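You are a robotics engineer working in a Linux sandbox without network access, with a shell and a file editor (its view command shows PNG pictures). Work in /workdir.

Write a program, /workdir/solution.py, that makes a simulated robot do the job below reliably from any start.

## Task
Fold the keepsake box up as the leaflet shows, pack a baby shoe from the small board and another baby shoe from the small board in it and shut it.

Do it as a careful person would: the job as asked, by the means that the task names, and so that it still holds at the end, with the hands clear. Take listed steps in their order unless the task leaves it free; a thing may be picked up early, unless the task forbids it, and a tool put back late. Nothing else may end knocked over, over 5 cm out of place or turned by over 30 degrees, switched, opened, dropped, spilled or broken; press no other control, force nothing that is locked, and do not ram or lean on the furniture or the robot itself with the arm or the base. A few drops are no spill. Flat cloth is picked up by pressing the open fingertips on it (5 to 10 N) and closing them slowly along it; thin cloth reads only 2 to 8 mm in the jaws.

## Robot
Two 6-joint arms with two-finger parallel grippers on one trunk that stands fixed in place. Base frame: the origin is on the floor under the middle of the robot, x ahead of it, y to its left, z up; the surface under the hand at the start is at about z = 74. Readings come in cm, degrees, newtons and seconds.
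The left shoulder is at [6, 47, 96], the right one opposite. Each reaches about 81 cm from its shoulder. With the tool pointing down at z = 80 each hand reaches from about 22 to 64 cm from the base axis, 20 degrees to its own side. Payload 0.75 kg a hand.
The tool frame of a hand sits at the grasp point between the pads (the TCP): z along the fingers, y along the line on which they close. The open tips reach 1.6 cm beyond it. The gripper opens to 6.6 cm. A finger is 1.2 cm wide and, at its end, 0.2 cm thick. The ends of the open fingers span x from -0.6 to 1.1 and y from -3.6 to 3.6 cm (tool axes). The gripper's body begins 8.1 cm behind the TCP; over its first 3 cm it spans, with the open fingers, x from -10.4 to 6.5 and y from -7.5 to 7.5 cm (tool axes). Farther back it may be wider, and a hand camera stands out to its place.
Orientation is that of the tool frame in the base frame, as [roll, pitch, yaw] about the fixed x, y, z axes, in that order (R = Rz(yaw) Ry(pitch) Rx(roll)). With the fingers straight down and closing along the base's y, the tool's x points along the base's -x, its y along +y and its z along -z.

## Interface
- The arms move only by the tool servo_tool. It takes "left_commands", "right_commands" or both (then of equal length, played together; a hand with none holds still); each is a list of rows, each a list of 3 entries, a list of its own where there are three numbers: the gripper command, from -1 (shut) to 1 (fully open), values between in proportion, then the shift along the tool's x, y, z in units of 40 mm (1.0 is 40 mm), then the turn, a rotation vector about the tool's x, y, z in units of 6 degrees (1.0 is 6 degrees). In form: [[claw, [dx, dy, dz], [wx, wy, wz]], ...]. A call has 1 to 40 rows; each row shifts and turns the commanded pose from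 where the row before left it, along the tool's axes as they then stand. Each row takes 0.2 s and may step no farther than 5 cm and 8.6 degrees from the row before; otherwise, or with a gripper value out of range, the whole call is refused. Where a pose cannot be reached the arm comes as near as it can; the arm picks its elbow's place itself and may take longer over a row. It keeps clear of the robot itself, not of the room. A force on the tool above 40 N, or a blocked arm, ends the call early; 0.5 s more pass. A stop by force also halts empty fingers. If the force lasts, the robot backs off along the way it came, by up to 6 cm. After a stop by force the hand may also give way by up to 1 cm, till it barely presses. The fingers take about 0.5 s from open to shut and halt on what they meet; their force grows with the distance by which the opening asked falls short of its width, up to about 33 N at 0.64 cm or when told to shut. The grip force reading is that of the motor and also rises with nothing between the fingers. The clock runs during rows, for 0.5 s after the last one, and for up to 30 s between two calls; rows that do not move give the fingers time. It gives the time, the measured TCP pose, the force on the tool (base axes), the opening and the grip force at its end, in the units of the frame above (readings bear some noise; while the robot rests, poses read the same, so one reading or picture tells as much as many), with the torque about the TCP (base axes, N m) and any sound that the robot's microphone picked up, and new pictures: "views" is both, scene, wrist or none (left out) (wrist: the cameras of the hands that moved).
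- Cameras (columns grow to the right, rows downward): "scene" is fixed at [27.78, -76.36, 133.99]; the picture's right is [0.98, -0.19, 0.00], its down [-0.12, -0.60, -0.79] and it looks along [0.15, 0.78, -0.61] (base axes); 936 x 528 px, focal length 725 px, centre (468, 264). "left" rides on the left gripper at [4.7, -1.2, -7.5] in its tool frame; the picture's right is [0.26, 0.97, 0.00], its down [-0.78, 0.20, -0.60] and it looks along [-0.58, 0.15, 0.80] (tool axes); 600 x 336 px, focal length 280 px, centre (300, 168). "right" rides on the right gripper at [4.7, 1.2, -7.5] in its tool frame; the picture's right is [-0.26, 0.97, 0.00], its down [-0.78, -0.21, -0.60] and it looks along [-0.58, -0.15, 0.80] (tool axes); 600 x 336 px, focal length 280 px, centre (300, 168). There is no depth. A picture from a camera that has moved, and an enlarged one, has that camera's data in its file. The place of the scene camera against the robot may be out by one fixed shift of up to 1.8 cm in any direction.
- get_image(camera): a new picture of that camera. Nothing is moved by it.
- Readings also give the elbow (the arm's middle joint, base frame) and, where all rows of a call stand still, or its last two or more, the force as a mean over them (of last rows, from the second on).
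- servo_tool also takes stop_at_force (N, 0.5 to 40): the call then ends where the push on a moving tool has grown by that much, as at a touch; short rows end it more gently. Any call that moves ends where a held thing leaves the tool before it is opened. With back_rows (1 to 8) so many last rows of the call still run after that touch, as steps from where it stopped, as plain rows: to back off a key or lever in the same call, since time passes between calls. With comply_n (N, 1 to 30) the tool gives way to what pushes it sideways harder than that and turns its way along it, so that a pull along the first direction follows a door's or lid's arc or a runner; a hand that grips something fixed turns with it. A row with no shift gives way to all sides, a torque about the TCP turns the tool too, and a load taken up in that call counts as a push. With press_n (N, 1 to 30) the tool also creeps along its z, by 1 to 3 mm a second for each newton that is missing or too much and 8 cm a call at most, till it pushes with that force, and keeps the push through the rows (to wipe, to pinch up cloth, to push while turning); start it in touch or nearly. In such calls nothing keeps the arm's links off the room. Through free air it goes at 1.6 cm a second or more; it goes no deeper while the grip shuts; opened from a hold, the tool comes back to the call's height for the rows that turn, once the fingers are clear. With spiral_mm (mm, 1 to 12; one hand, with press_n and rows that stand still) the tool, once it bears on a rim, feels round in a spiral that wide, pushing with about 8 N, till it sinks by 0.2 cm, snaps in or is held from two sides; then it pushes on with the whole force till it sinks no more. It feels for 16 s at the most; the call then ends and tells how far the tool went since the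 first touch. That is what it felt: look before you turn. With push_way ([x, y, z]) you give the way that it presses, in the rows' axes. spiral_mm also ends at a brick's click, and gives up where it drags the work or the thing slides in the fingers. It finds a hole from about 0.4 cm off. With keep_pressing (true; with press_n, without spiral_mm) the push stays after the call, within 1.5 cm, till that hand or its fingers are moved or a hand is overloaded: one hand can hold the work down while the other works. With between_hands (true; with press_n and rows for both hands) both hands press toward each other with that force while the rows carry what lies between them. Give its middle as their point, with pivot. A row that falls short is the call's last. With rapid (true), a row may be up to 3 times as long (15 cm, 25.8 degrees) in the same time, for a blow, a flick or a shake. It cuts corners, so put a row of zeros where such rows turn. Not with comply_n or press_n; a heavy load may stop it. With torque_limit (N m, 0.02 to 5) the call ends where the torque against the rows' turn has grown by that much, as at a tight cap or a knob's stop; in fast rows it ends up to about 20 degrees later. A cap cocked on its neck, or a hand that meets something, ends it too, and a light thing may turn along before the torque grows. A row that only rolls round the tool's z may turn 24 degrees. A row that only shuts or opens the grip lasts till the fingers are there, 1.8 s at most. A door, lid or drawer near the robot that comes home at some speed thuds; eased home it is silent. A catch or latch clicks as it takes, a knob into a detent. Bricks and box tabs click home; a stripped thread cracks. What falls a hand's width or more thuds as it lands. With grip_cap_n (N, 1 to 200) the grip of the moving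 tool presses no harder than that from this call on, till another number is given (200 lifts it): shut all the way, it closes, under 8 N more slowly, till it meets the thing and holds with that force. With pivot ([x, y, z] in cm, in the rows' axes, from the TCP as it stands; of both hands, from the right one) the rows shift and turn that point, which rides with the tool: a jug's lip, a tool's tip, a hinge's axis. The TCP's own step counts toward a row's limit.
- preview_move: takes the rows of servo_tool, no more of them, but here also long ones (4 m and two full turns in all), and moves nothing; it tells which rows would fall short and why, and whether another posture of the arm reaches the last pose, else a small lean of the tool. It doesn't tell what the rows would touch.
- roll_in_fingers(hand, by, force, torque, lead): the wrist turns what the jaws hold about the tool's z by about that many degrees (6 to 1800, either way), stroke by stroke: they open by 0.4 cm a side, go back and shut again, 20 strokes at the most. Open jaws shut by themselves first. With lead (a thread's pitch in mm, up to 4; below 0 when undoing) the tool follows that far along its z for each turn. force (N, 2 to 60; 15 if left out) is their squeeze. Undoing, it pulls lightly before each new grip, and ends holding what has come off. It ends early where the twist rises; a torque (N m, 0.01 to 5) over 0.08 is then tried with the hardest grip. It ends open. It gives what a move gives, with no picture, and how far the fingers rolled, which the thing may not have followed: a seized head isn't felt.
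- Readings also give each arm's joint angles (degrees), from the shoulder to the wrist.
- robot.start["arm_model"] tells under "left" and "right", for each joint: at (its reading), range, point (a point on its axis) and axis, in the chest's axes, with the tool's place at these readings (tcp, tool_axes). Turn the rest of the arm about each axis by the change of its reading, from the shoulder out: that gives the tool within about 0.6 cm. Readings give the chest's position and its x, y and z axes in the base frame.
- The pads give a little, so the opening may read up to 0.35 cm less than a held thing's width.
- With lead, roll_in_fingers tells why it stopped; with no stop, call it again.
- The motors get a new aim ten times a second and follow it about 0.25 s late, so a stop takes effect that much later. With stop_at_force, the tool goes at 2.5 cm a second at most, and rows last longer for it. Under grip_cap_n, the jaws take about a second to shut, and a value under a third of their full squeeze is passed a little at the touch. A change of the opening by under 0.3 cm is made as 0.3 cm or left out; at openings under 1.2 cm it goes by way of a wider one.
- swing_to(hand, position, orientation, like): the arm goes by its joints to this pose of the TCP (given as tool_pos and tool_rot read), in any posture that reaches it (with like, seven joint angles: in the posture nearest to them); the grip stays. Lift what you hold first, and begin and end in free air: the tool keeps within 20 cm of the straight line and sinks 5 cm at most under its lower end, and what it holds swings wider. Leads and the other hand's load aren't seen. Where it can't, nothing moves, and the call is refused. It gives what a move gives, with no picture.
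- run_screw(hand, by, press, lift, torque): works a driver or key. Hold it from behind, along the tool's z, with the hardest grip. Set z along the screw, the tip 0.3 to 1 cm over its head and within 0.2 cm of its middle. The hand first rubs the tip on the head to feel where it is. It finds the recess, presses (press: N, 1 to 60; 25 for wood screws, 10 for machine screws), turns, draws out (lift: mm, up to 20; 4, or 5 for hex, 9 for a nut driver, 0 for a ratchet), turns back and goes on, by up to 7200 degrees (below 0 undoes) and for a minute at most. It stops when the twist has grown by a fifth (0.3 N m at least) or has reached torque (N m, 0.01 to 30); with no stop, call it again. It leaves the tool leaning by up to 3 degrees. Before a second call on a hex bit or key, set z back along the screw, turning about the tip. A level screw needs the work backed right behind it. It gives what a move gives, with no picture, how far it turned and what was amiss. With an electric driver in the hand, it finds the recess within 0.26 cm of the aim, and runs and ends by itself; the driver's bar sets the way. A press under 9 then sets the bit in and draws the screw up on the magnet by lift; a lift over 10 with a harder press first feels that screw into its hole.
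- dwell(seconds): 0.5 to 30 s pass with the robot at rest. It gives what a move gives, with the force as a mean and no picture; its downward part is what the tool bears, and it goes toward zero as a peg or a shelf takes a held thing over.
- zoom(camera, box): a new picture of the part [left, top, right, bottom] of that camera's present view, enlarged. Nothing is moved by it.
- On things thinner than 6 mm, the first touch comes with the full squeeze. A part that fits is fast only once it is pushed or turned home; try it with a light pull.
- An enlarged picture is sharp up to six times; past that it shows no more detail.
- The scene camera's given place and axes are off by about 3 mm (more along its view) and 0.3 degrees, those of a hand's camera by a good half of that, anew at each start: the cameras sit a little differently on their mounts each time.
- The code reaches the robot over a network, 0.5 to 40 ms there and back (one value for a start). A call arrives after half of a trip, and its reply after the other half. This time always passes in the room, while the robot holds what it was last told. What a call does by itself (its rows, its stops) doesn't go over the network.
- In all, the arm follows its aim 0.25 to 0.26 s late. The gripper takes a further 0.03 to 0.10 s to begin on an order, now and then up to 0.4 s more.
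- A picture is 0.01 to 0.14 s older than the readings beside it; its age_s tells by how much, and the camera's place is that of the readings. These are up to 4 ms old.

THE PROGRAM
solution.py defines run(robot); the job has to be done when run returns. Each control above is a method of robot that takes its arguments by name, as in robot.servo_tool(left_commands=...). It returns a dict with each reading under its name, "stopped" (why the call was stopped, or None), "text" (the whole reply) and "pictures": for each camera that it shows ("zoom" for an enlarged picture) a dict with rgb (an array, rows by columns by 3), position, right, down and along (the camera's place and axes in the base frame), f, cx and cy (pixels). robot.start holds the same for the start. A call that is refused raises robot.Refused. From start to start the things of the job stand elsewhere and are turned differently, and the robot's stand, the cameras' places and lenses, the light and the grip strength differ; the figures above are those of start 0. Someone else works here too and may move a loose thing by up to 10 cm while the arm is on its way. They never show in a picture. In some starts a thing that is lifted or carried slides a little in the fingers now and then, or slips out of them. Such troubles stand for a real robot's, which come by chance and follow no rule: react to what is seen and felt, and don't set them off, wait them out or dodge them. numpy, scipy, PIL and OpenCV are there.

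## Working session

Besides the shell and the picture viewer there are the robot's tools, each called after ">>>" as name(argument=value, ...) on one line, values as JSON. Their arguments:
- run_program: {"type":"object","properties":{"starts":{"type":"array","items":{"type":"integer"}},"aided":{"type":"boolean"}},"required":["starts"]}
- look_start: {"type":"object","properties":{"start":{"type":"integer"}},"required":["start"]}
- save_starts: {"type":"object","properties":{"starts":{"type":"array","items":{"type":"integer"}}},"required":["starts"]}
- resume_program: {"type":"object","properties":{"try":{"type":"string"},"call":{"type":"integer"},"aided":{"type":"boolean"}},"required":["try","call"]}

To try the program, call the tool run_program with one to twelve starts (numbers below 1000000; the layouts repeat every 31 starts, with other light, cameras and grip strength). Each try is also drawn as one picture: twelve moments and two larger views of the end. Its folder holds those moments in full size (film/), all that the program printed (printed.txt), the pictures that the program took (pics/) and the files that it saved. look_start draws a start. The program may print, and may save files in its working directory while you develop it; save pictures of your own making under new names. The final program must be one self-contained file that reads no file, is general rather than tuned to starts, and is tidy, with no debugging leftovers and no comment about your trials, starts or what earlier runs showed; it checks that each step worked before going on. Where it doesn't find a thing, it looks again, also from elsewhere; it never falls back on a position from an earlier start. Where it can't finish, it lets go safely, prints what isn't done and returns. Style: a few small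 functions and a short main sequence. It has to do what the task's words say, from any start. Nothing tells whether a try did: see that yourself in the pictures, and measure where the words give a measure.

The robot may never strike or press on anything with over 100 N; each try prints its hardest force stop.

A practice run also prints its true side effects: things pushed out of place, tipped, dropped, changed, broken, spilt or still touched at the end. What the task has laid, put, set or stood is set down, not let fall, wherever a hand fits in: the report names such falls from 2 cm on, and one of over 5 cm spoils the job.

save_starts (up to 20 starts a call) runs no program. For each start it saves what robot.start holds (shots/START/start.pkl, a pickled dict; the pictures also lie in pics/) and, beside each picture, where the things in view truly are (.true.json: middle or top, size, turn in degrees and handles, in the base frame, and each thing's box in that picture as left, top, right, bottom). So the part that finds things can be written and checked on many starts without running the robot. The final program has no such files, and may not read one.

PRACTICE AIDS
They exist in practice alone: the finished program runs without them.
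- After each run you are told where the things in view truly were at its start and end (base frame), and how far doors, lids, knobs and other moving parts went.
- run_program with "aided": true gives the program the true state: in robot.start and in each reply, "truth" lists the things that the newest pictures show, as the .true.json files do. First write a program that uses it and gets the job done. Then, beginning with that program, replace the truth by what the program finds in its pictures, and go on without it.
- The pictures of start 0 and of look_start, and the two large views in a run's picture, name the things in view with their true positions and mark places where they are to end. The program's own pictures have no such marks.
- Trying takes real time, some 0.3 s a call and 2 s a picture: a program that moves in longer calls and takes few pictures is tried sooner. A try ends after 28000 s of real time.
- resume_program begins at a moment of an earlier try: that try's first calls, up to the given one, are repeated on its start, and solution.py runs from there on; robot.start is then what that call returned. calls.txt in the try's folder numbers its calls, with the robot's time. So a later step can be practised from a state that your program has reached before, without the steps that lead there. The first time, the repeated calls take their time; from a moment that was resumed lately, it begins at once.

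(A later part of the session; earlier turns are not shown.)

```bash
cd /workdir; cat src/model.py src/vision.py src/look.py; cat dev/fake.py dev/smoke.py
```

```text
# ---------------------------------------------------------------- the box
# Flat blank, base in the middle: x leads to the far side wall, y to the front wall.

CARD = 0.3


def mirrored(half):
    return half + [(-x, y) for x, y in half[::-1]]


def blank_panels():
    """Each panel's parent, a point of its crease, the way out from the crease, and its outline."""
    panels = {
        'base': (None, None, None, mirrored([(8.15, 8.15), (8.15, -8.15)])),
        'front': ('base', (0, 8.15), Y, mirrored([(8.28, 13.66), (8.28, 8.15)])),
        'top': ('front', (0, 13.66), Y, mirrored([(7.9, 14.34), (7.9, 13.66)])),
        'inner': ('top', (0, 14.34), Y, mirrored([(7.57, 19.78), (7.9, 14.34)])),
        'back': ('base', (0, -8.15), -Y, mirrored([(8.28, -8.15), (8.28, -13.66)])),
        'lid': ('back', (0, -13.66), -Y, mirrored([(7.8, -13.66), (7.8, -28.97)])),
        'flap': ('lid', (0, -28.97), -Y, mirrored([(7.4, -28.97), (6.1, -33.5)])),
    }
    wing = [(7.8, -14.2), (9, -14.4), (10.3, -15.7), (11.5, -17.3), (12.45, -19.2), (12.45, -26.3), (7.8, -28.1)]
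    ear = [(8.48, 7.8), (8.48, 13.75), (12.4, 13.75), (13.45, 11.9), (13.45, 7.8)]
    for side, s in (('far', 1), ('near', -1)):
        wall = [(8.15, 7.8), (13.65, 7.8), (13.65, -7.8), (8.15, -7.8)]
        panels[f'{side} wall'] = ('base', (s * 8.15, 0), s * X, [(s * x, y) for x, y in wall])
        panels[f'{side} wing'] = ('lid', (s * 7.8, -22.75), s * X, [(s * x, y) for x, y in wing])
        for end, e in (('front', 1), ('back', -1)):
            outline = [(s * x, e * y) for x, y in ear]
            panels[f'{side} {end} ear'] = (f'{side} wall', (s * 11, e * 7.8), e * Y, outline)
    return panels


def rim(outline):
    """Points along the longer sides of an outline, and the way out at each."""
    points, outward = [], []
    for a, b in zip(outline, np.roll(outline, -1, 0)):
        length, out = np.linalg.norm(b - a), unit(np.cross(b - a, UP))
        for s in np.linspace(.4, length - .4, int(length / .6) * (length > 1.5)):
            points.append(a + (b - a) * s / length)
            outward.append(out * np.sign(out @ (a - outline.mean(0))))
    return np.array(points), np.array(outward)


PANELS = blank_panels()
EARS = [name for name in PANELS if name.endswith(' ear')]
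OUTLINES = {name: np.insert(np.array(panel[3], float), 2, 0, axis=1) for name, panel in PANELS.items()}
RIMS = {name: rim(outline) for name, outline in OUTLINES.items()}


def placed(x, y, yaw):
    return pose([x, y, TABLE], rot(yaw * UP))


def crease(name):
    """A point of a panel's crease, the way out from it and the panel's length, in the flat blank."""
    _, point, out, outline = PANELS[name]
    return np.array([*point, CARD / 2]), out, np.max((np.array(outline) - point) @ out[:2])


@lru_cache(500)
def hinge(name, angle):
    point, out, _ = crease(name)
    return about(point, angle * np.cross(out, UP))


class Box:
    """Where the box stands (x, y, yaw) and how far each crease is folded."""

    def __init__(self, place):
        self.place = np.array(place, float)
        self.angles = {name: 0. for name in PANELS if name != 'base'}
        self.locked = set()

    def frame(self, name='base', angle=None):
        """Takes points of a panel from the flat blank to the robot's frame."""
        if name == 'base':
            return placed(*self.place)
        return self.frame(PANELS[name][0]) @ hinge(name, self.angles[name] if angle is None else angle)

    def frames(self):
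        frames = {'base': self.frame()}
        for name, angle in self.angles.items():
            frames[name] = frames[PANELS[name][0]] @ hinge(name, angle)
        return frames


# ---------------------------------------------------------------- seeing

class View:
    """One picture, sorted by colour, with the pose of its camera."""

    def __init__(self, picture, arm=None):
        self.focal, self.centre = picture['f'], np.array([picture['cx'], picture['cy']]) - .5
        axes = np.column_stack([picture['right'], picture['down'], picture['along']])
        self.camera = self.told = pose(picture['position'], Rotation.from_matrix(axes).as_matrix())
        if arm:
            self.arm, self.joints = arm, arm.joints()
            self.camera = self.corrected(arm.offsets, arm.mount)
        red, green, blue = cv2.split(cv2.GaussianBlur(picture['rgb'].astype(np.float32), (0, 0), .7))
        total = red + green + blue + 30
        self.green, yellow = (green - red) / total, (green - blue) / total
        self.card = self.green > .09
        self.wood = (yellow - self.green > .065) & (yellow > .04) | (total > 690) & (self.green < .02)
        self.pink = (self.green + .6 * yellow < -.035) & (self.green > -.16) & (yellow < .045) & (total > 150)
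        self.votes = cv2.resize(self.card - self.wood.astype(np.float32), None, fx=.5, fy=.5, interpolation=cv2.INTER_AREA)

    def corrected(self, offsets, mount):
        """The pose of a hand camera, given the errors of the arm's joints and of the camera's mount."""
        forward = self.arm.chain.forward
        return forward(self.joints + offsets) @ np.linalg.inv(forward(self.joints)) @ self.told @ nudge(mount)

    def pixels(self, points, camera=None):
        camera = self.camera if camera is None else camera
        local = (points - camera[:3, 3]) @ camera[:3, :3]
        return self.focal * local[..., :2] / np.maximum(local[..., 2:], 1) + self.centre

    def on_level(self, pixels, z):
        """Where the rays through some pixels meet the height z."""
        rays = np.insert((pixels - self.centre) / self.focal, 2, 1, axis=-1) @ self.camera[:3, :3].T
        return self.camera[:3, 3] + rays * (z - self.camera[2, 3]) / np.minimum(rays[..., 2:], -.05)

    def facing(self, F):
        """Lifts points of the flat blank to the face of a panel that is turned to the camera."""
        return CARD * UP * (F[:3, 2] @ (self.camera[:3, 3] - F[:3, 3]) > 0)

    def silhouette(self, frames):
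        """The box as it would cover the picture, at half size."""
        mask = np.zeros(self.votes.shape, np.uint8)
        for name, F in frames.items():
            corners = self.pixels(apply(F, OUTLINES[name] + self.facing(F)))
            cv2.fillPoly(mask, [np.round(4 * corners - 2).astype(np.int32)], 1, shift=3)
        return mask

    def across(self, F, points, outward):
        """Pixels of points on a panel's outline, and the way across the outline at each."""
        at = self.pixels(apply(F, points))
        run = self.pixels(apply(F, points + .1 * np.cross(UP, outward))) - at
        normal = run[:, ::-1] * [1, -1] / (np.linalg.norm(run, axis=1, keepdims=True) + 1e-9)
        return at, normal * np.sign(np.sum(normal * (self.pixels(apply(F, points + .1 * outward)) - at), 1, keepdims=True))

    def cut_edge(self, name, F):
        """How plainly the brown cut edge of a panel shows against the card behind it."""
        points, outward = RIMS[name]
        at, normal = self.across(F, points + CARD / 2 * UP, outward)
        before, on, after = sample(self.green, at + np.array([-3.5, 0, 3.5])[:, None, None] * normal)
        beside = np.minimum(before, after)
        seen = np.sum(outward @ F[:3, :3].T * (self.camera[:3, 3] - apply(F, points)), 1) > 0
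        return np.sum(np.clip(beside - on, 0, .1) * (seen & (beside > .09) & (outward @ crease(name)[1] > -.5)))

    def edges(self, frames, reach):
        """Points on the outline of the box that find an edge between card and table within `reach` pixels.

        Gives each one's panel, its place in the blank, the pixel of the edge and the edge's normal.
        """
        mask, steps = self.silhouette(frames), np.arange(-reach - 4, reach + 4.1, .5)
        for name, F in frames.items():
            points, outward = RIMS[name]
            points = points + self.facing(F)
            at, normal = self.across(F, points, outward)
            lines = at[:, None] + steps[:, None] * normal[:, None]
            green, wood = sample(self.green, lines), sample(self.wood, lines)
            fall = np.where((green[:, 2:-14] > .09) & (wood[:, 16:] > .5), green[:, 7:-9] - green[:, 9:-7], 0)
            best = np.argmax(fall * np.exp(-.5 * (steps[8:-8] / reach) ** 2), 1)
            rows, near = np.arange(len(at)), best[:, None] + np.arange(5, 12)
            weights = np.maximum(green[rows[:, None], near - 1] - green[rows[:, None], near + 1], 1e-6)
            found = at + normal * (np.sum(weights * steps[near], 1) / weights.sum(1))[:, None]
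            covered = sample(mask, (at[:, None] + np.array([[3], [6]]) * normal[:, None]) / 2 - .25).sum(1)
            good = (fall[rows, best] > .015) & (covered < .3)
            yield name, points[good], found[good], normal[good]

    def misses(self, edges, frames, camera):
        """Distances in pixels between the edges that were found and the outline of the box."""
        points = np.vstack([apply(frames[name], points) for name, points, _, _ in edges])
        found, normal = (np.vstack([edge[i] for edge in edges]) for i in (2, 3))
        return np.sum((self.pixels(points, camera) - found) * normal, 1)


def sample(image, pixels):
    return map_coordinates(image, [pixels[..., 1], pixels[..., 0]], float, order=1)


def nudge(v):
    return pose(v[:3], rot(v[3:]))


def climb(score, start, steps, rounds):
    """Pattern search for the highest score, with steps that are halved from round to round."""
    best, top = np.array(start, float), score(start)
    for scale in .5 ** np.arange(rounds):
        moves, improved = np.vstack([np.diag(steps), -np.diag(steps)]) * scale, True
        while improved:
            improved = False
            for move in moves:
                value = score(best + move)
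                if value > top:
                    best, top, improved = best + move, value, True
    return best, top


def cover(box, views):
    """How much card, less how much table, the box covers in the pictures."""
    frames = box.frames()
    return sum(view.votes[view.silhouette(frames) > 0].sum() for view in views)


def search(box, views, starts):
    """Move the box to where it best covers the card in the pictures."""
    def score(place):
        box.place = place
        return cover(box, views)
    box.place = max((climb(score, start, [3, 3, 8], 5) for start in starts), key=lambda found: found[1])[0]


def sweep(box, views, name):
    """Turn one crease through its whole range to the angle that the pictures show."""
    expected = box.angles[name]

    def score(angle):
        box.angles[name] = angle
        edge = sum(view.cut_edge(name, box.frame(name)) for view in views)
        return cover(box, views) + 150 * edge - .4 * abs(angle - expected)
    score(max(np.arange(-40 if name in EARS else 0, 126, 2.), key=score))


def fit(box, views, names=(), slack=(.15, .25), sure=(3, 3, 6), reaches=(10, 6, 4, 3)):
    """Fit the box's place and the named creases to the edges in the pictures, each camera with some slack.

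    Gives the edges that were used in each picture.
    """
    start = np.r_[box.place, [box.angles[name] for name in names], np.zeros(6 * len(views))]
    spread = np.r_[sure, [8] * len(names), np.tile(np.repeat(slack, 3), len(views))]
    x, cameras = np.zeros(len(start)), [view.camera for view in views]

    def arrange(x):
        values = start + x * spread
        box.place = values[:3]
        box.angles.update(zip(names, values[3:]))
        for view, camera, error in zip(views, cameras, values[3 + len(names):].reshape(-1, 6)):
            view.camera = camera @ nudge(error)
        return box.frames()

    def misses(x):
        frames = arrange(x)
        return np.concatenate([view.misses(found, frames, view.camera) for view, found in zip(views, edges)])

    for reach in reaches:
        frames = arrange(x)
        edges = [list(view.edges(frames, reach)) for view in views]
        x = descend(misses, x, max(.6, reach / 4), 3)
    arrange(x)
    return edges


def descend(misses, x, noise, count):
    """Robust Gauss-Newton steps on the misses, for unknowns that are scaled to a spread of one."""
    for _ in range(count):
        r = misses(x)
        J = np.column_stack([misses(x + step) - r for step in 1e-3 * np.eye(len(x))]) / 1e-3
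        weighted = J.T / (4 * (noise ** 2 + r ** 2))
        x = x - np.linalg.solve(weighted @ J + np.eye(len(x)), weighted @ r + x)
    return x


def calibrate(box, views):
    """Find the errors of both arms' joints and camera mounts from pictures of the flat blank.

    Gives the misses, in pixels, that remain.
    """
    arms, edges = list(dict.fromkeys(view.arm for view in views)), []
    for view in views:
        seen = Box(box.place)
        search(seen, [view], [box.place])
        edges += fit(seen, [view], slack=(1.5, 4), sure=(.01, .01, .01), reaches=(24, 16, 10, 6, 4, 3))
    start = box.place.copy()

    def misses(x):
        box.place = start + 4 * x[:3]
        for arm, errors in zip(arms, x[3:].reshape(-1, 12)):
            arm.offsets, arm.mount = 2.5 * errors[:6], .17 * errors[6:]
        frames = box.frames()
        return np.concatenate([view.misses(found, frames, view.corrected(view.arm.offsets, view.arm.mount))
                               for view, found in zip(views, edges)])

    x = np.zeros(3 + 12 * len(arms))
    for noise in (20, 5, 2, 1):
        x = descend(misses, x, noise, 2)
    return misses(x)


# ---------------------------------------------------------------- finding the box

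# Poses from which the hands look at the flat blank to calibrate the arms: x, y of the left and of the right
# hand, height over the table, the side of the left camera in degrees from x, and the lean away from it.
SURVEY = [(36, 16, -26, 21, 90, 0), (44, 11, -20, 11, 60, -15), (28, 10, -19, 12, 150, -5),
          (35, 10, -19, 22, 195, 12), (39, 9, -19, 14, 245, -5)]


def hand_views(rig):
    """Pictures from the hands that are not at work."""
    rig.wait(.5)
    return [View(rig.picture(arm.side), arm) for arm in rig.arms if arm.free and not arm.load.any()]


def spot_box(view):
    """The flat blank as the scene camera sees it, or None."""
    rows, columns = np.nonzero(view.card)
    points = view.on_level(np.column_stack([columns, rows]), TABLE)
    points = points[(np.abs(points[:, 0] - 40) < 25) & (np.abs(points[:, 1] + 5) < 45)]
    if len(points) < 1500:
        return None
    box, middle = Box([0, 0, 0]), np.median(points, 0)
    search(box, [view], [[*(middle + rot(yaw * UP) @ (5 * Y))[:2], yaw] for yaw in range(-60, 61, 30)])
    return box


def survey(rig):
    """Look at the flat blank from all round with both hands."""
    views = []
    for x, *across, height, azimuth, lean in SURVEY:
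        for arm, y in zip(rig.arms, across):
            side = rot(arm.sign * azimuth * UP) @ X
            arm.swing(tool([x, y, TABLE + height], leaning(-side, lean, side)), OPEN)
        rig.go()
        views += hand_views(rig)
    return views


def find_box(rig):
    """Find the flat blank, and calibrate the arms on it."""
    view = View(rig.start['pictures']['scene'])
    for _ in range(4):
        box, views = spot_box(view), survey(rig)
        box = box or spot_box(views[0]) or spot_box(views[1])
        if box:
            misses = calibrate(box, views)
            for arm in rig.arms:
                arm.reset()
            note('calibrated', len(misses), np.mean(np.abs(misses) < 2), box.place, *[arm.offsets for arm in rig.arms])
            if len(misses) > 400 and np.mean(np.abs(misses) < 2) > .8:
                return box
        view = View(rig.picture('scene'))
    raise Failure('the flat box was not found')


def park(arm, box, aside=0):
    """Queue a move to the arm's own side, from where its camera overlooks the box."""
    x, y, _ = box.place
    y = np.clip(y + 24, 14, 30) if arm.side == 'left' else np.clip(y - 33, -40, -26)
    return arm.swing(tool([np.clip(x - 4, 29, 42), y, TABLE + 21] + aside * np.ones(3), frame(-UP, arm.sign * Y)), OPEN)


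def look(rig, box, *names):
    """Measure where the box stands and how far its creases are folded; the named ones have just been worked on."""
    views = hand_views(rig)
    search(box, views, [box.place])
    for _ in range(2):
        for name in names:
            sweep(box, views, name)
        search(box, views, [box.place])
        raised = [name for name, angle in box.angles.items() if name not in box.locked
                  and (angle < 30 < box.angles[PANELS[name][0]] if name in EARS else angle > 3)]
        edges = fit(box, views, raised)
        if not names:
            break
    EDGES[:] = views, edges
    if sum(len(points) for found in edges for _, points, _, _ in found) < 60:
        raise Failure('the box is not to be seen')


def confirm(rig, box):
    """Look at the box, which should be where it was last seen."""
    before = box.frame()
    look(rig, box)
    distance, angle = gap(before, box.frame())
    if distance > 2 or angle > 8:
        raise Failure('the box has been moved')
import sys,pickle,numpy as np,importlib,io,contextlib
sys.path.insert(0,'/workdir'); sys.path.insert(0,'/workdir/dev')
import solution as S
S.FAKE=1; S.ACTIVE=[]
from scipy.spatial import cKDTree
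import itertools
def hullpts(a,b,n=6):
    out=[]
    for s in np.linspace(0,1,n):
        x0,x1,y0,y1,z=np.array(a)*(1-s)+np.array(b)*s
        for x in np.linspace(x0,x1,max(2,int(abs(x1-x0)/1.)+1)):
            for y in np.linspace(y0,y1,max(2,int(abs(y1-y0)/1.)+1)): out.append((x,y,z))
    return np.array(out)
def hand(w,side):
    s=1 if side=='right' else -1; P={}
    for f in (1,-1):
        P[f'finger{f}']=np.vstack([hullpts((-.2,.8,f*w/2,f*(w/2+.25),1.6),(-2.4,2.8,f*(w/2+.5),f*(w/2+2.9),-4.1),8),hullpts((-2.4,2.8,f*(w/2+.5),f*(w/2+2.9),-4.1),(-2.4,2.8,f*(w/2+.5),f*(w/2+2.9),-8.1),4)])
    P['rail']=hullpts((-2.6,2.6,-7.5,7.5,-8.1),(-2.6,2.6,-7.5,7.5,-10.6),3)
    P['body']=hullpts((-3,3,-3,3,-10.6),(-3,3,-3,3,-23),10)
    P['cam']=hullpts((3.4,6.5,s*1.2-1.3,s*1.2+1.3,-7.2),(3.4,6.5,s*1.2-1.3,s*1.2+1.3,-10.2),3)
    P['mount']=hullpts((-10.8,-2,-2.5,2.5,-8.3),(-10.8,-2,-2.5,2.5,-14),5)
    return np.vstack(list(P.values())),np.concatenate([[k]*len(v) for k,v in P.items()])
SG=np.array(list(itertools.product((1,-1),repeat=6))).T
def phantom(ch,q):
    T,J=ch.jacobian(q); J=J.copy(); J[:3]/=100
    return np.linalg.norm((np.linalg.inv(J.T)[:3]*(S.LAG+[0,.008*q[1],0,0,0,0])/S.GIVE)@SG,axis=0).max()
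class Fake:
    fake=1
    class Refused(Exception): pass
    def __init__(s,n,state=None):
        s.start=pickle.load(open(f'/workdir/shots/{n}/start.pkl','rb')); s.ch={a:S.Chain(s.start,a) for a in('left','right')}
        s.q={a:np.array(s.start[a+'_joint angles'])[S.JOINTS] for a in s.ch}; s.w={a:6.6 for a in s.ch}; s.T={a:s.ch[a].forward(s.q[a]) for a in s.ch}; s.n=0; s.t=0; s.trace=[]
        s.start=dict(s.start,**s.reply())
    def reply(s):
        r={'stopped':None,'text':''}
        for a in s.ch:
            q=s.q[a]
            if S.RIG and s.n:
                ar=getattr(S.RIG[0],a); q=q-(ar.bend+(S.LAG+[0,.008*q[1],0,0,0,0])*ar.way)
            r[a+'_tool_pos']=s.ch[a].forward(q)[:3,3]; r[a+'_joint angles']=np.insert(q,2,0); r[a+'_grip_width']=max(s.w[a],.3); r[a+'_ft_force']=np.zeros(3); r[a+'_grasp_force']=20
        return r
    def dwell(s,seconds): s.t+=seconds; return s.reply()
    def servo_tool(s,left_commands=None,right_commands=None,**o):
        f=sys._getframe(); S.ACTIVE[:]=[]
        while f:
            if f.f_code.co_name in('raise_panel','turn_ear'): S.ACTIVE+=[f.f_locals['name']]+['front','top']*(f.f_locals['name']=='inner')
            if f.f_code.co_name=='roll_over': S.ACTIVE+=['front','top','inner','near front ear']
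            S.ACTIVE+=list(f.f_locals.get('ACT',[])); f=f.f_back
        s.n+=1; C={'left':left_commands,'right':right_commands}; W={}
        def warn(k,v,txt):
            if k not in W or v<W[k][0]: W[k]=(v,txt)
        n=len(left_commands or right_commands); s.t+=.2*n+.5
        for i in range(n):
            pts={}
            for a in s.ch:
                if C[a]:
                    c,d,r=C[a][i]; assert np.linalg.norm(d)*4<5 and np.linalg.norm(r)*6<8.6,(s.n,d,r)
                    s.T[a]=s.T[a]@S.pose(np.array(d)*4,S.rot(np.array(r)*6)); s.w[a]=(c+1)*3.3
                    s.q[a],m=s.ch[a].inverse(s.T[a],s.q[a]); q=s.q[a]
                    if m>.1: warn(a+'miss',-m,f'{a} miss {m:.1f}')
                    if abs(q[4])<7: warn(a+'pitch',abs(q[4]),f'{a} pitch {q[4]:.0f}')
                    ph=phantom(s.ch[a],q)
                    if ph>33.5: warn(a+'ph',-ph,f'{a} phantom {ph:.0f} q{q.round(0)} at {s.T[a][:3,3].round(0)}')
                    if abs(q[5])>168: warn(a+'roll',-abs(q[5]),f'{a} roll {q[5]:.0f}')
                    d=np.linalg.norm(s.T[a][:3,3]-20*s.T[a][:3,2]-s.ch[a].points[1])
                ar=[x for x in S.RIG[0].arms if x.side==a][0]
                T=s.ch[a].forward(s.q[a]-(ar.bend+S.LAG*ar.way)*1) if ar.load.any() else s.T[a]
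                P,N=hand(s.w[a],a); P=S.apply(T,P); pts[a]=(P,N)
                if C[a]:
                    k=(P[:,0]<19)&(P[:,2]<84)
                    if k.any(): warn(a+'stand',P[k,0].min(),f'{a} {N[k][0]} near stand x={P[k,0].min():.1f} z={P[k,2].min():.1f}')
                    lf=51+(P[:,2]-74)*.5-P[:,0]; k=(lf<-2.1)&(abs(P[:,1])<20)
                    if k.any(): warn(a+'leaf',lf[k].min(),f'{a} {N[k][0]} leaflet {lf[k].min():.1f}')
                    body=np.array(['finger' not in x for x in N])
                    if P[body,2].min()<75.5: warn(a+'table',P[body,2].min(),f'{a} body z {P[body,2].min():.1f}')
                    k=(P[:,1]>17)&(P[:,2]<79)
                    if k.any(): warn(a+'shoe',P[k,2].min(),f'{a} {N[k][0]} in shoe zone y={P[k,1].max():.1f} z={P[k,2].min():.1f}')
            box=S.RIG[1]
            for a in s.ch:
                if not C[a]: continue
                P,N=pts[a]
                for nm in box.angles:
                    F=box.frame(nm)
                    if abs(F[2,2])>.97 and F[2,3]<74.5: continue
                    if nm in S.ACTIVE: continue
                    L=S.apply(np.linalg.inv(F),P); o=np.array(S.PANELS[nm][3]); lo,hi=np.r_[o.min(0),0],np.r_[o.max(0),.3]
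                    d=np.linalg.norm(np.maximum(0,np.maximum(lo-L,L-hi)),axis=1)
                    for j in np.nonzero(d<.55)[0]: d[j]=np.hypot(max(0,abs(L[j,2]-.15)-.15),max(0,-S.cv2.pointPolygonTest(o.astype(np.float32),(float(L[j,0]),float(L[j,1])),True)))
                    k=d.argmin()
                    if d[k]<.55: warn(a+nm,d[k],f'{a} {N[k]} {d[k]:.1f} from {nm}')
            d,j=cKDTree(pts['left'][0]).query(pts['right'][0],distance_upper_bound=3); k=d.argmin()
            if d[k]<1.6: warn('hands',d[k],f"hands {d[k]:.1f} L.{pts['left'][1][j[k]]} R.{pts['right'][1][k]} row{i}/{n}")
        if W:
            f=sys._getframe(); st=[]
            while f:
                if f.f_code.co_filename.endswith('solution.py') and f.f_code.co_name not in('f','go','run','insist','action','follow','fold_tray','done'): st.append(f'{f.f_code.co_name}:{f.f_lineno}')
                f=f.f_back
            print('!!',s.n,'<'.join(st),'; '.join(v[1] for v in W.values()),file=sys.stderr)
        return s.reply()
if __name__=='__main__':
    f=Fake(int(sys.argv[1]) if len(sys.argv)>1 else 0)
    with contextlib.redirect_stdout(io.StringIO()) as o:
        try: S.run(f)
        except S.Failure as e:
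            import traceback; print('FAIL',e,[f'{x.name}:{x.lineno}' for x in traceback.extract_tb(e.__traceback__)][2:],file=sys.stderr)
    print('calls',f.n,'time',f.t, o.getvalue().strip().split('\n')[-1][:200])
# whole program offline: kinematic robot, pictures drawn from the program's own belief
import sys,os,json,glob; sys.path.insert(0,'/workdir/dev')
from fake import *
import cv2
S.FAKE=2
class Smoke(Fake):
    def __init__(s,n):
        Fake.__init__(s,n); P=pickle.load(open(f'/workdir/shots/{n}/start.pkl','rb')); s.cam={}
        for a in s.ch:
            c=P['pictures'][a]; s.cam[a]=np.linalg.inv(s.T[a])@S.pose(c['position'],np.column_stack([c['right'],c['down'],c['along']]))
        T=json.load(open(glob.glob(f'/workdir/shots/{n}/pics/*scene.true.json')[0])); T=T if isinstance(T,list) else T.get('things',T)
        s.shoes=[S.pose(t['centre'],S.rot((t['yaw']+90)*S.UP)) for t in T if t['name']=='baby shoe']; s.held=None
    def servo_tool(s,**k):
        r=Fake.servo_tool(s,**k); T=s.T['left']
        if s.held: s.shoes[s.held[0]]=T@s.held[1]
        if s.w['left']>3.7: s.held=None
        elif not s.held and k.get('grip_cap_n')==14:
            for i,P in enumerate(s.shoes):
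                if np.linalg.norm(P[:3,3]-S.apply(T,S.TIP))<2: s.held=(i,np.linalg.inv(T)@P)
        return s.reply()
    def reply(s):
        r=Fake.reply(s)
        if getattr(s,'held',None): r['left_grip_width']=3.65
        return r
    def get_image(s,camera):
        r=s.reply(); C=s.ch[camera].forward(np.delete(r[camera+'_joint angles'],2))@s.cam[camera]; im=np.zeros((336,600,3),np.uint8)+np.uint8([190,160,110])
        def poly(P,c):
            L=(P-C[:3,3])@C[:3,:3]; cv2.fillPoly(im,[np.round(8*(280*L[:,:2]/np.maximum(L[:,2:],1)+[299.5,167.5])).astype(np.int32)],c,16,3)
        for n,F in S.RIG[1].frames().items():
            for d in (0,.3): poly(S.apply(F,S.OUTLINES[n]+d*S.UP),(30,120,120))
        for P in s.shoes: poly(S.apply(P,[(5*np.cos(a),2.2*np.sin(a),0) for a in np.arange(0,6.28,.2)]),(220,160,175))
        return dict(r,pictures={camera:dict(rgb=im,position=C[:3,3],right=C[:3,0],down=C[:3,1],along=C[:3,2],f=280,cx=300,cy=168)})
if __name__=='__main__':
    os.makedirs('/workdir/tmp/smoke',exist_ok=True); os.chdir('/workdir/tmp/smoke')
    f=Smoke(int(sys.argv[1]) if len(sys.argv)>1 else 0)
    with contextlib.redirect_stdout(io.StringIO()) as o, contextlib.redirect_stderr(io.StringIO()) as e: S.run(f)
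    open('out.txt','w').write(o.getvalue()); open('warn.txt','w').write(e.getvalue())
    print('calls',f.n,'time',f.t); print(*[l[:150] for l in o.getvalue().split('\n') if any(w in l for w in('TROUBLE','STAGE','Not done'))],sep='\n')
```

```bash
cd /workdir; ls runs | tail -30; for d in runs/075*; do echo $d; cat $d/log.txt | cut -c1-220 | grep -v "^#[0-9]* [0-9]* [0-9.]* [0-9.]* -\?[0-9]* 25:" | head -50; done
```

```text
067_start22
067_start3
067_start30
067_start9
068_start1
068_start2
068_start22
068_start3
068_start30
068_start9
069_start30
070_start30
071_start30
072_start9
073_start9
074_start0
074_start10
074_start11
074_start12
074_start14
074_start15
074_start16
074_start4
074_start5
074_start6
074_start7
074_start8
075_start11
075_start4
075_start8
runs/075_start11
#20 calibrated 1115 0.97 [48.6 -8.4 -9.2] [-1.2 -0.4  0.1  1.4  0.6 -2.8] [-3.1 -1.7  1.3 10.2 -2.6 -2.2]
#24 look stand_back [176, 213] [48.5 -8.3 -9.3] moved [-0.1  0.1 -0.1] err [0.3 0.6 0.7]
#52 shoes [51.9 25.1] -1 | [38.2 25.3] -5 | true [(52.5, 24.5, 76.2, 2.0, 0), (38.5, 24.7, 76.2, -3.0, 0)]
#55 shoes [51.8 25.1] -0 | [38.2 25.2] -5 | true [(52.5, 24.5, 76.2, 2.0, 0), (38.5, 24.7, 76.2, -3.0, 0)]
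#58 shoes [51.5 25.1] -0 | [38.3 25.2] -5 | true [(52.5, 24.5, 76.2, 2.0, 0), (38.5, 24.7, 76.2, -3.0, 0)]
#60 14 grip [-0.5 -0.6 -0.5] (76.3, -3.0, 0) 3.57 11.9
#61 14 up [-0.5 -0.6 -0.5] (83.8, -4.0, 1) 3.57 11.9
#62 14 side [-0.4 -0.6 -0.5] (83.8, -3.0, 0) 3.57 12.1
#63 14 down [-0.5 -0.5 -0.5] (76.4, -3.0, 0) 3.57 11.8
#68 shoes [51.8 25.2] -0 | [38.4 25. ] -6 | true [(38.8, 24.4, 76.2, -4.0, 0), (52.5, 24.5, 76.2, 2.0, 0)]
#71 shoes [51.9 25.1] -0 | [38.5 24.9] -6 | true [(38.8, 24.4, 76.2, -4.0, 0), (52.5, 24.5, 76.2, 2.0, 0)]
#74 shoes [51.7 25.1] 0 | [38.5 24.9] -6 | true [(38.8, 24.4, 76.2, -4.0, 0), (52.5, 24.5, 76.2, 2.0, 0)]
#76 22 grip [-0.4 -0.6 -0.6] (76.4, -3.0, 0) 3.58 19.2
#77 22 up [-0.4 -0.6 -0.6] (84.1, -3.0, 0) 3.58 19.1
#78 22 side [-0.4 -0.6 -0.7] (83.9, -4.0, 1) 3.58 19.2
#79 22 down [-0.4 -0.6 -0.6] (76.4, -3.0, 0) 3.58 19.2
#84 shoes [51.8 25.1] 0 | [38.2 24.8] -6 | true [(38.6, 24.3, 76.2, -3.0, 0), (52.5, 24.4, 76.2, 2.0, 0)]
#87 shoes [51.8 25. ] 0 | [38.3 24.8] -5 | true [(38.6, 24.3, 76.2, -3.0, 0), (52.5, 24.4, 76.2, 2.0, 0)]
#90 shoes [51.7 25. ] 0 | [38.3 24.7] -6 | true [(38.6, 24.3, 76.2, -3.0, 0), (52.5, 24.4, 76.2, 2.0, 0)]
#92 200 grip [-0.5 -0.6 -0.6] (76.4, -3.0, 1) 3.54 32.2
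#93 200 up [-0.5 -0.6 -0.7] (84.1, -3.0, 1) 3.54 32.6
#94 200 side [-0.5 -0.6 -0.7] (84.1, -3.0, 1) 3.54 32.6
#95 200 down [-0.5 -0.6 -0.6] (76.2, -3.0, 1) 3.54 32.2
#100 shoes [51.9 25. ] 1 | [38.2 24.5] -5 | true [(38.5, 24.0, 76.2, -4.0, 0), (52.5, 24.4, 76.2, 3.0, 0)]
#103 shoes [51.8 25. ] 0 | [38.3 24.5] -6 | true [(38.5, 24.0, 76.2, -4.0, 0), (52.5, 24.4, 76.2, 3.0, 0)]
#106 shoes [51.7 24.9] 0 | [38.3 24.4] -6 | true [(38.5, 24.0, 76.2, -4.0, 0), (52.5, 24.4, 76.2, 3.0, 0)]
#108 14 grip [-0.3 -0.6 -0.4] (76.2, -4.0, 0) 3.63 11.4
#109 14 up [-0.3 -0.6 -0.4] (83.7, -4.0, 0) 3.63 12.0
#110 14 side [-0.3 -0.6 -0.4] (83.8, -4.0, 0) 3.63 11.8
#111 14 down [-0.2 -0.6 -0.4] (76.2, -4.0, 0) 3.63 11.6
#116 shoes [51.8 25. ] 0 | [38.2 24.4] -6 | true [(38.5, 23.9, 76.2, -4.0, 0), (52.5, 24.3, 76.2, 3.0, 0)]
#119 shoes [51.9 25. ] 1 | [38.2 24.4] -6 | true [(38.5, 23.9, 76.2, -4.0, 0), (52.5, 24.3, 76.2, 3.0, 0)]
#122 shoes [51.5 24.9] 1 | [38.2 24.3] -6 | true [(38.5, 23.9, 76.2, -4.0, 0), (52.5, 24.3, 76.2, 3.0, 0)]
#124 22 grip [-0.3 -0.6 -0.6] (76.4, -3.0, 0) 3.58 19.5
#125 22 up [-0.3 -0.7 -0.6] (84.0, -3.0, 1) 3.58 19.2
#126 22 side [-0.4 -0.6 -0.6] (83.9, -3.0, 0) 3.58 19.5
#127 22 down [-0.3 -0.6 -0.5] (76.3, -3.0, 1) 3.58 19.2
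#132 shoes [51.8 25. ] 0 | [38.2 24.5] -6 | true [(38.4, 24.0, 76.2, -4.0, 0), (52.5, 24.3, 76.2, 3.0, 0)]
#135 shoes [51.8 25. ] 1 | [38.2 24.4] -6 | true [(38.4, 24.0, 76.2, -4.0, 0), (52.5, 24.3, 76.2, 3.0, 0)]
#138 shoes [51.7 24.9] 1 | [38.2 24.4] -6 | true [(38.4, 24.0, 76.2, -4.0, 0), (52.5, 24.3, 76.2, 3.0, 0)]
#140 200 grip [-0.6 -0.6 -0.6] (76.7, -4.0, 2) 3.52 32.9
#141 200 up [-0.5 -0.6 -0.6] (83.8, -4.0, 0) 3.52 32.3
#142 200 side [-0.6 -0.6 -0.6] (83.8, -4.0, 1) 3.52 32.6
#143 200 down [-0.5 -0.6 -0.6] (76.5, -4.0, 1) 3.52 32.5
runs/075_start4
#20 calibrated 1186 0.97 [44.4 -1.4 -1. ] [ 1.7  1.  -0.9 -5.8  0.4  0.1] [ 0.8  1.  -1.8 -1.3  2.6  4.7]
#24 look stand_back [192, 223] [44.5 -1.4 -0.9] moved [ 0.2 -0.   0. ] err [-0.1  0.3  0.1]
#52 shoes [49.2 30.7] -20 | [36.7 36.2] -16 | true [(49.6, 30.5, 76.2, -26.0, 0), (36.8, 36.2, 76.2, -21.0, 0)]
#55 shoes [36.7 36.5] -21 | true [(49.6, 30.5, 76.2, -26.0, 0), (36.8, 36.2, 76.2, -21.0, 0)]
#58 shoes [36.9 36.4] -22 | true [(49.6, 30.5, 76.2, -26.0, 0), (36.8, 36.2, 76.2, -21.0, 0)]
#60 14 grip [ 0.1 -0.1  0.2] (76.2, -18.0, 0) 2.96 1.0
STOP 61 stopped in row 1 (left hand): the held thing left the tool; the commanded pose is now the measured one
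#61 14 up [ 0.1 -0.1  0.2] (76.2, -18.0, 0) 2.21 0.2
#61 14 side [ 0.1 -0.1  0.2] (76.2, -18.0, 0) 2.21 0.2
#61 14 down [ 0.1 -0.1  0.2] (76.2, -18.0, 0) 2.21 0.2
#66 shoes [49.2 30.7] -20 | [37.  36.5] -12 | true [(49.7, 30.6, 76.2, -26.0, 0), (37.1, 36.5, 76.2, -18.0, 0)]
#69 shoes [49.  31.1] -25 | [37.  36.8] -18 | true [(49.7, 30.6, 76.2, -26.0, 0), (37.1, 36.5, 76.2, -18.0, 0)]
#72 shoes [37.1 36.7] -19 | true [(49.7, 30.6, 76.2, -26.0, 0), (37.1, 36.5, 76.2, -18.0, 0)]
STOP 74 stopped in row 8 (left hand): the held thing left the tool; the commanded pose is now the measured one
#74 22 grip [ 0.1 -0.3  0.2] (76.2, -15.0, 0) 0.0 25.9
#75 22 up [-0.3 -0.1  7.1] (76.2, -15.0, 0) 0.0 25.9
#76 22 side [-0.2 -0.3  7. ] (76.2, -15.0, 0) 0.0 25.6
#77 22 down [-0.1 -0.  -0.5] (76.2, -15.0, 0) 0.0 26.3
#82 shoes [47.3 29.6] 66 | [27.4 28.3] -84 | true [(26.8, 25.9, 94.3, 5.0, 3), (49.7, 30.5, 76.2, -26.0, 0)]
#85 shoes [49.2 31. ] -26 | [31.6 17. ] -77 | [28.1 34.8] 9 | true [(26.4, 35.0, 89.9, -79.0, 3), (49.7, 30.5, 76.2, -26.0, 0)]
#88 shoes [35.7 38.1] 17 | [22.9 35.3] -34 | true [(23.1, 34.1, 83.0, 14.0, 3), (49.7, 30.5, 76.2, -26.0, 0)]
SHORT 89 left hand out of reach, approached as far as the arm can: row 7 (row 7: the arm would meet the robot's body; short by 0.5 cm and 4.0 degrees)
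#91 shoes [35.3 31.9] 5 | [23.3 36. ] -62 | true [(22.0, 35.7, 84.4, -13.0, 16), (49.7, 30.5, 76.2, -26.0, 0)]
SHORT 92 left hand out of reach, approached as far as the arm can: row 7 (row 7: the arm would meet the robot's body; short by 0.6 cm and 4.0 degrees)
#93 200 grip [-0.1 -0.6 -0. ] (75.8, -50.0, 0) 0.0 25.8
#94 200 up [-0.3 -0.5  7.4] (75.8, -50.0, 0) 0.0 25.8
#95 200 side [ 0.  -0.4  7.6] (75.8, -50.0, 0) 0.0 26.7
#96 200 down [-0.4 -0.6  0.1] (75.8, -50.0, 0) 0.0 25.3
#101 shoes [44.6 28.8] 63 | [27.  27.2] -82 | true [(26.3, 25.7, 93.8, 6.0, 3), (49.7, 30.5, 76.2, -26.0, 0)]
#104 shoes [49.3 31. ] -26 | [31.2 18.7] -74 | [27.6 33.5] 16 | true [(26.0, 34.2, 89.8, -76.0, 3), (49.7, 30.5, 76.2, -26.0, 0)]
#107 shoes [33.  37.1] 26 | [22.5 32.6] -27 | true [(22.6, 31.9, 82.7, 23.0, 3), (49.7, 30.5, 76.2, -26.0, 0)]
SHORT 108 left hand out of reach, approached as far as the arm can: row 6 (row 6: the arm would meet the robot's body; short by 0.7 cm and 5.0 degrees)
#110 shoes [48.4 30.9] -22 | true [(17.9, 40.1, 75.5, -58.0, 94), (49.7, 30.5, 76.2, -26.0, 0)]
#113 shoes [49.6 30.9] -26 | true [(17.9, 40.1, 75.5, -58.0, 94), (49.7, 30.5, 76.2, -26.0, 0)]
#115 14 grip [-0.  -0.2  0.1] (76.2, -23.0, 0) 2.34 0.1
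#116 14 up [-0.3 -0.4  6.8] (76.2, -23.0, 0) 0.0 0.8
#117 14 side [-0.3 -0.3  6.8] (76.2, -23.0, 0) 0.0 1.2
#118 14 down [-0.4 -0.4 -0.2] (76.2, -23.0, 0) 0.0 0.9
#123 shoes [42.6 29.3] 79 | [27.2 28.1] -86 | true [(17.9, 40.1, 75.5, -58.0, 94), (26.3, 25.8, 93.8, 1.0, 2)]
#126 shoes [30.  22.1] 83 | [28.3 34.3] 15 | true [(17.9, 40.1, 75.5, -58.0, 94), (26.4, 35.1, 89.5, -84.0, 2)]
#129 shoes [18.8 42.9] 57 | true [(17.9, 40.1, 75.5, -58.0, 94), (29.9, 18.8, 75.9, -28.0, 92)]
SHORT 130 left hand out of reach, approached as far as the arm can: row 3 (row 3: the arm would meet the robot's body; short by 0.7 cm and 3.0 degrees)
#132 shoes true [(17.9, 40.1, 75.5, -58.0, 94), (29.9, 18.8, 75.9, -35.0, 91)]
#135 shoes true [(17.9, 40.1, 75.5, -58.0, 94), (29.9, 18.8, 75.9, -35.0, 91)]
#138 shoes [30.9 19.6] 58 | true [(17.9, 40.1, 75.5, -58.0, 94), (29.9, 18.8, 75.9, -35.0, 91)]
#141 shoes [29.8 18.8] 50 | true [(17.9, 40.1, 75.5, -58.0, 94), (29.9, 18.8, 75.9, -35.0, 91)]
#144 shoes [29.9 18.7] 50 | true [(17.9, 40.1, 75.5, -58.0, 94), (29.9, 18.8, 75.9, -35.0, 91)]
#146 22 grip [-0.1  0.9 -0.5] (76.1, 83.0, 82) 1.68 18.8
#147 22 up [-0.   0.9 -0.4] (83.8, 83.0, 81) 1.66 18.4
#148 22 side [-0.2  0.9 -0.3] (83.5, 81.0, 81) 1.67 18.7
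runs/075_start8
#20 calibrated 1137 1.0 [44.7 -3.3 -5.7] [-1.   0.4 -0.7  1.1  2.  -0.6] [ 1.3  0.2 -0.8 -1.4 -1.2  0.6]
#24 look stand_back [156, 218] [44.7 -3.4 -5.8] moved [ 0.  -0.1 -0.1] err [0.1 0.3 1.2]
#52 shoes [44.4 23.4] -13 | [31.1 26.6] -19 | true [(31.4, 26.4, 76.2, -16.0, 0), (45.0, 23.0, 76.2, -11.0, 0)]
#55 shoes [44.3 23.6] -13 | [31.  26.6] -18 | true [(31.4, 26.4, 76.2, -16.0, 0), (45.0, 23.0, 76.2, -11.0, 0)]
#58 shoes [44.1 23.6] -13 | [31.  26.6] -18 | true [(31.4, 26.4, 76.2, -16.0, 0), (45.0, 23.0, 76.2, -11.0, 0)]
#60 14 grip [-0.6 -0.3 -0.5] (76.2, -17.0, 0) 3.6 11.4
#61 14 up [-0.5 -0.3 -0.5] (83.9, -16.0, 0) 3.6 11.9
#62 14 side [-0.5 -0.3 -0.4] (83.8, -17.0, 0) 3.6 12.5
#63 14 down [-0.5 -0.3 -0.6] (76.3, -16.0, 0) 3.6 12.0
#68 shoes [44.4 23.4] -13 | [31.1 26.1] -19 | true [(31.5, 26.0, 76.2, -16.0, 0), (45.0, 22.9, 76.2, -11.0, 0)]
#71 shoes [44.2 23.5] -13 | [31.  26.2] -17 | true [(31.5, 26.0, 76.2, -16.0, 0), (45.0, 22.9, 76.2, -11.0, 0)]
#74 shoes [44.  23.5] -13 | [31.  26.2] -18 | true [(31.5, 26.0, 76.2, -16.0, 0), (45.0, 22.9, 76.2, -11.0, 0)]
#76 22 grip [-0.7 -0.3 -0.5] (76.4, -16.0, 1) 3.5 19.0
#77 22 up [-0.8 -0.3 -0.5] (83.7, -16.0, 1) 3.5 19.4
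#78 22 side [-0.8 -0.3 -0.5] (84.0, -17.0, 1) 3.5 19.3
#79 22 down [-0.8 -0.3 -0.5] (76.2, -17.0, 1) 3.5 19.1
#84 shoes [44.3 23.3] -12 | [31.3 26. ] -19 | true [(31.6, 25.8, 76.2, -17.0, 0), (44.9, 22.9, 76.2, -11.0, 0)]
#87 shoes [44.2 23.5] -13 | [31.2 26. ] -19 | true [(31.6, 25.8, 76.2, -17.0, 0), (44.9, 22.9, 76.2, -11.0, 0)]
#90 shoes [44.  23.5] -13 | [31.2 26.1] -19 | true [(31.6, 25.8, 76.2, -17.0, 0), (44.9, 22.9, 76.2, -11.0, 0)]
#92 200 grip [-0.6 -0.3 -0.6] (76.5, -16.0, 1) 3.55 32.8
#93 200 up [-0.7 -0.3 -0.5] (83.6, -16.0, 1) 3.55 32.6
#94 200 side [-0.6 -0.3 -0.6] (84.1, -16.0, 1) 3.54 32.1
#95 200 down [-0.7 -0.3 -0.6] (76.3, -17.0, 0) 3.54 32.8
#100 shoes [44.3 23.3] -12 | [31.2 25.8] -20 | true [(31.5, 25.6, 76.2, -17.0, 0), (44.9, 22.9, 76.2, -10.0, 0)]
#103 shoes [44.2 23.4] -12 | [31.1 25.9] -18 | true [(31.5, 25.6, 76.2, -17.0, 0), (44.9, 22.9, 76.2, -10.0, 0)]
#106 shoes [44.  23.4] -12 | [31.1 25.9] -18 | true [(31.5, 25.6, 76.2, -17.0, 0), (44.9, 22.9, 76.2, -10.0, 0)]
#108 14 grip [-0.3 -0.3 -0.4] (76.2, -17.0, 0) 3.67 12.9
#109 14 up [-0.3 -0.3 -0.3] (83.4, -17.0, 1) 3.67 12.4
#110 14 side [-0.3 -0.2 -0.3] (83.6, -16.0, 1) 3.67 12.7
STOP 111 stopped in row 3 (left hand): the held thing left the tool; the commanded pose is now the measured one
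#111 14 down [-0.7 -0.5  4.6] (76.2, -17.0, 0) 1.73 0.0
#116 shoes [44.3 23.3] -12 | [31.2 25.4] -19 | true [(31.6, 25.2, 76.2, -17.0, 0), (44.9, 22.9, 76.2, -11.0, 0)]
#119 shoes [44.1 23.4] -12 | [31.1 25.5] -19 | true [(31.6, 25.2, 76.2, -17.0, 0), (44.9, 22.9, 76.2, -11.0, 0)]
#122 shoes [44.  23.4] -12 | [31.2 25.5] -19 | true [(31.6, 25.2, 76.2, -17.0, 0), (44.9, 22.9, 76.2, -11.0, 0)]
#124 22 grip [-0.3 -0.3 -0.5] (76.2, -17.0, 0) 3.64 19.1
#125 22 up [-0.4 -0.3 -0.4] (83.6, -18.0, 0) 3.64 18.7
#126 22 side [-0.4 -0.3 -0.4] (83.8, -17.0, 0) 3.64 19.5
#127 22 down [-0.4 -0.3 -0.5] (76.3, -17.0, 1) 3.64 18.9
#132 shoes [44.3 23.3] -12 | [31.  25.4] -20 | true [(31.3, 25.2, 76.2, -17.0, 0), (44.9, 22.8, 76.2, -10.0, 0)]
#135 shoes [44.3 23.4] -12 | [30.9 25.4] -19 | true [(31.3, 25.2, 76.2, -17.0, 0), (44.9, 22.8, 76.2, -10.0, 0)]
#138 shoes [43.9 23.4] -12 | [30.8 25.5] -19 | true [(31.3, 25.2, 76.2, -17.0, 0), (44.9, 22.8, 76.2, -10.0, 0)]
#140 200 grip [-0.5 -0.3 -0.6] (76.3, -16.0, 0) 3.57 33.3
#141 200 up [-0.5 -0.3 -0.5] (83.7, -17.0, 0) 3.57 33.0
#142 200 side [-0.5 -0.3 -0.5] (84.0, -17.0, 0) 3.55 33.4
#143 200 down [-0.5 -0.3 -0.6] (76.3, -17.0, 0) 3.55 32.3
```

```bash
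cd /workdir; for s in 4 8 0 5; do echo == $s; grep -A400 "STAGE edges" runs/074_start$s/log.txt | grep -E -A1 "around|grip " | grep -v "^--" | cut -c1-170 | head -18; done; ls runs/075_start4 | head -30
```

```text
== 4
#592 around [ 8.5 28.9  1.8] F[ 0.9 -1.1  0.6] w6.6  [32.5, 6.3, 8.0]
#592 [ 0.1  0.1 -0. ]
#593 grip [ 8.3 28.9  1.8] F[ 2.8 -1.  -0.6] w3.65  [32.5, 6.3, 8.0]
#593 [-0.1  0.2 -0. ] 12.2
#611 around [ 8.5 28.8  1.8] F[0.2 0.2 0.2] w6.58  [32.5, 6.3, 8.0]
#611 [-0.1 -0.   0. ]
#612 grip [ 8.5 28.9  1.7] F[1.6 0.9 0.3] w3.74  [32.5, 6.3, 8.0]
#612 [-0.1  0.  -0.1] 12.5
#630 around [ 8.7 28.8  1.7] F[-0.1 -0.2  2. ] w6.6  [32.5, 6.3, 8.0]
#630 [-0.  -0.  -0.1]
#631 grip [ 8.8 28.9  1.9] F[ 2.  -0.3  0.6] w3.59  [32.5, 6.3, 8.0]
#631 [0.1 0.1 0.1] 13.0
#649 around [20.1 21.4  1.7] F[ 0.   0.2 -0.4] w6.6  [32.5, 6.3, 8.0]
#649 [-0.1  0.1 -0.1]
#650 grip [20.6 21.1  2.4] F[0.9 0.7 2.2] w2.95  [32.5, 6.3, 8.0]
#650 [ 0.4 -0.1  0.6] 0.0
#668 around [20.5 21.4  1.7] F[-0.3  0.3  1.6] w6.55  [32.5, 6.3, 8.0]
#668 [ 0.1  0.1 -0.1]
== 8
#610 around [ 1.5 19.7  1.8] F[ 0.3 -0.1  1. ] w6.6  [32.0, 6.6, 7.0]
#610 [ 0.2 -0.   0. ]
#611 grip [ 1.4 19.7  1.9] F[ 1.6 -2.  -0.3] w3.6  [32.0, 6.6, 7.0]
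#611 [0.1 0.  0.1] 11.4
#630 around [ 1.9 -2.   1.6] F[-0.7  1.6  1.2] w6.6  [32.0, 6.6, 7.0]
#630 [ 0.2 -0.1 -0.2]
#631 grip [ 1.9 -2.2  2. ] F[ 1.9 -3.5 -0.6] w3.6  [32.0, 6.5, 7.0]
#631 [ 0.1 -0.2  0.2] 12.4
#659 around [14.6 14.9  1.9] F[-2.3  2.4  0.7] w6.6  [32.1, 6.4, 7.0]
#659 [ 0.2 -0.   0.1]
#660 grip [14.5 15.   1.8] F[ 2.6 -0.7 -0.1] w3.64  [32.1, 6.4, 7.0]
#660 [ 0.1 -0.  -0. ] 11.5
== 0
#629 around [ 1.2 16.2  1.7] F[-0.1 -0.6  0.4] w6.61  [31.7, 6.8, 9.0]
#629 [-0.1 -0.3 -0.1]
#630 grip [ 1.4 16.4  1.9] F[ 1.1 -1.7 -0.3] w3.61  [31.7, 6.8, 9.0]
#630 [0.  0.  0.1] 12.5
#658 around [15.2 18.9  1.7] F[ 0.6 -0.2  0.7] w6.57  [31.7, 6.8, 9.0]
#658 [ 0.   0.  -0.1]
#659 grip [15.  19.   1.8] F[ 0.1 -0.2 -0.4] w3.57  [31.7, 6.8, 9.0]
#659 [-0.2  0.1 -0. ] 12.2
== 5
#585 around [ 5.  24.2  1.8] F[ 0.7 -0.8  0.7] w6.57  [31.8, 6.5, 8.0]
#585 [ 0.1 -0.1  0. ]
#586 grip [ 4.8 24.5  1.7] F[-0.1 -0.7  1.1] w3.58  [31.8, 6.5, 8.0]
#586 [-0.2  0.2 -0.1] 11.3
#614 around [17.5 17.5  1.9] F[ 0.8 -0.3  1.2] w6.6  [31.8, 6.5, 8.0]
#614 [0.2 0.1 0.1]
#615 grip [17.2 17.5  1.7] F[0.2 1.  3.6] w3.63  [31.8, 6.5, 8.0]
#615 [-0.   0.  -0.1] 12.3
calls.txt
film
film.png
log.txt
look0024.pkl
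pics
printed.txt
shoe0052.pkl
shoe0055.pkl
shoe0058.pkl
shoe0066.pkl
shoe0069.pkl
shoe0072.pkl
shoe0082.pkl
shoe0085.pkl
shoe0088.pkl
shoe0091.pkl
shoe0101.pkl
shoe0104.pkl
shoe0107.pkl
shoe0110.pkl
shoe0113.pkl
shoe0123.pkl
shoe0126.pkl
shoe0129.pkl
shoe0132.pkl
shoe0135.pkl
shoe0138.pkl
shoe0141.pkl
shoe0144.pkl
```

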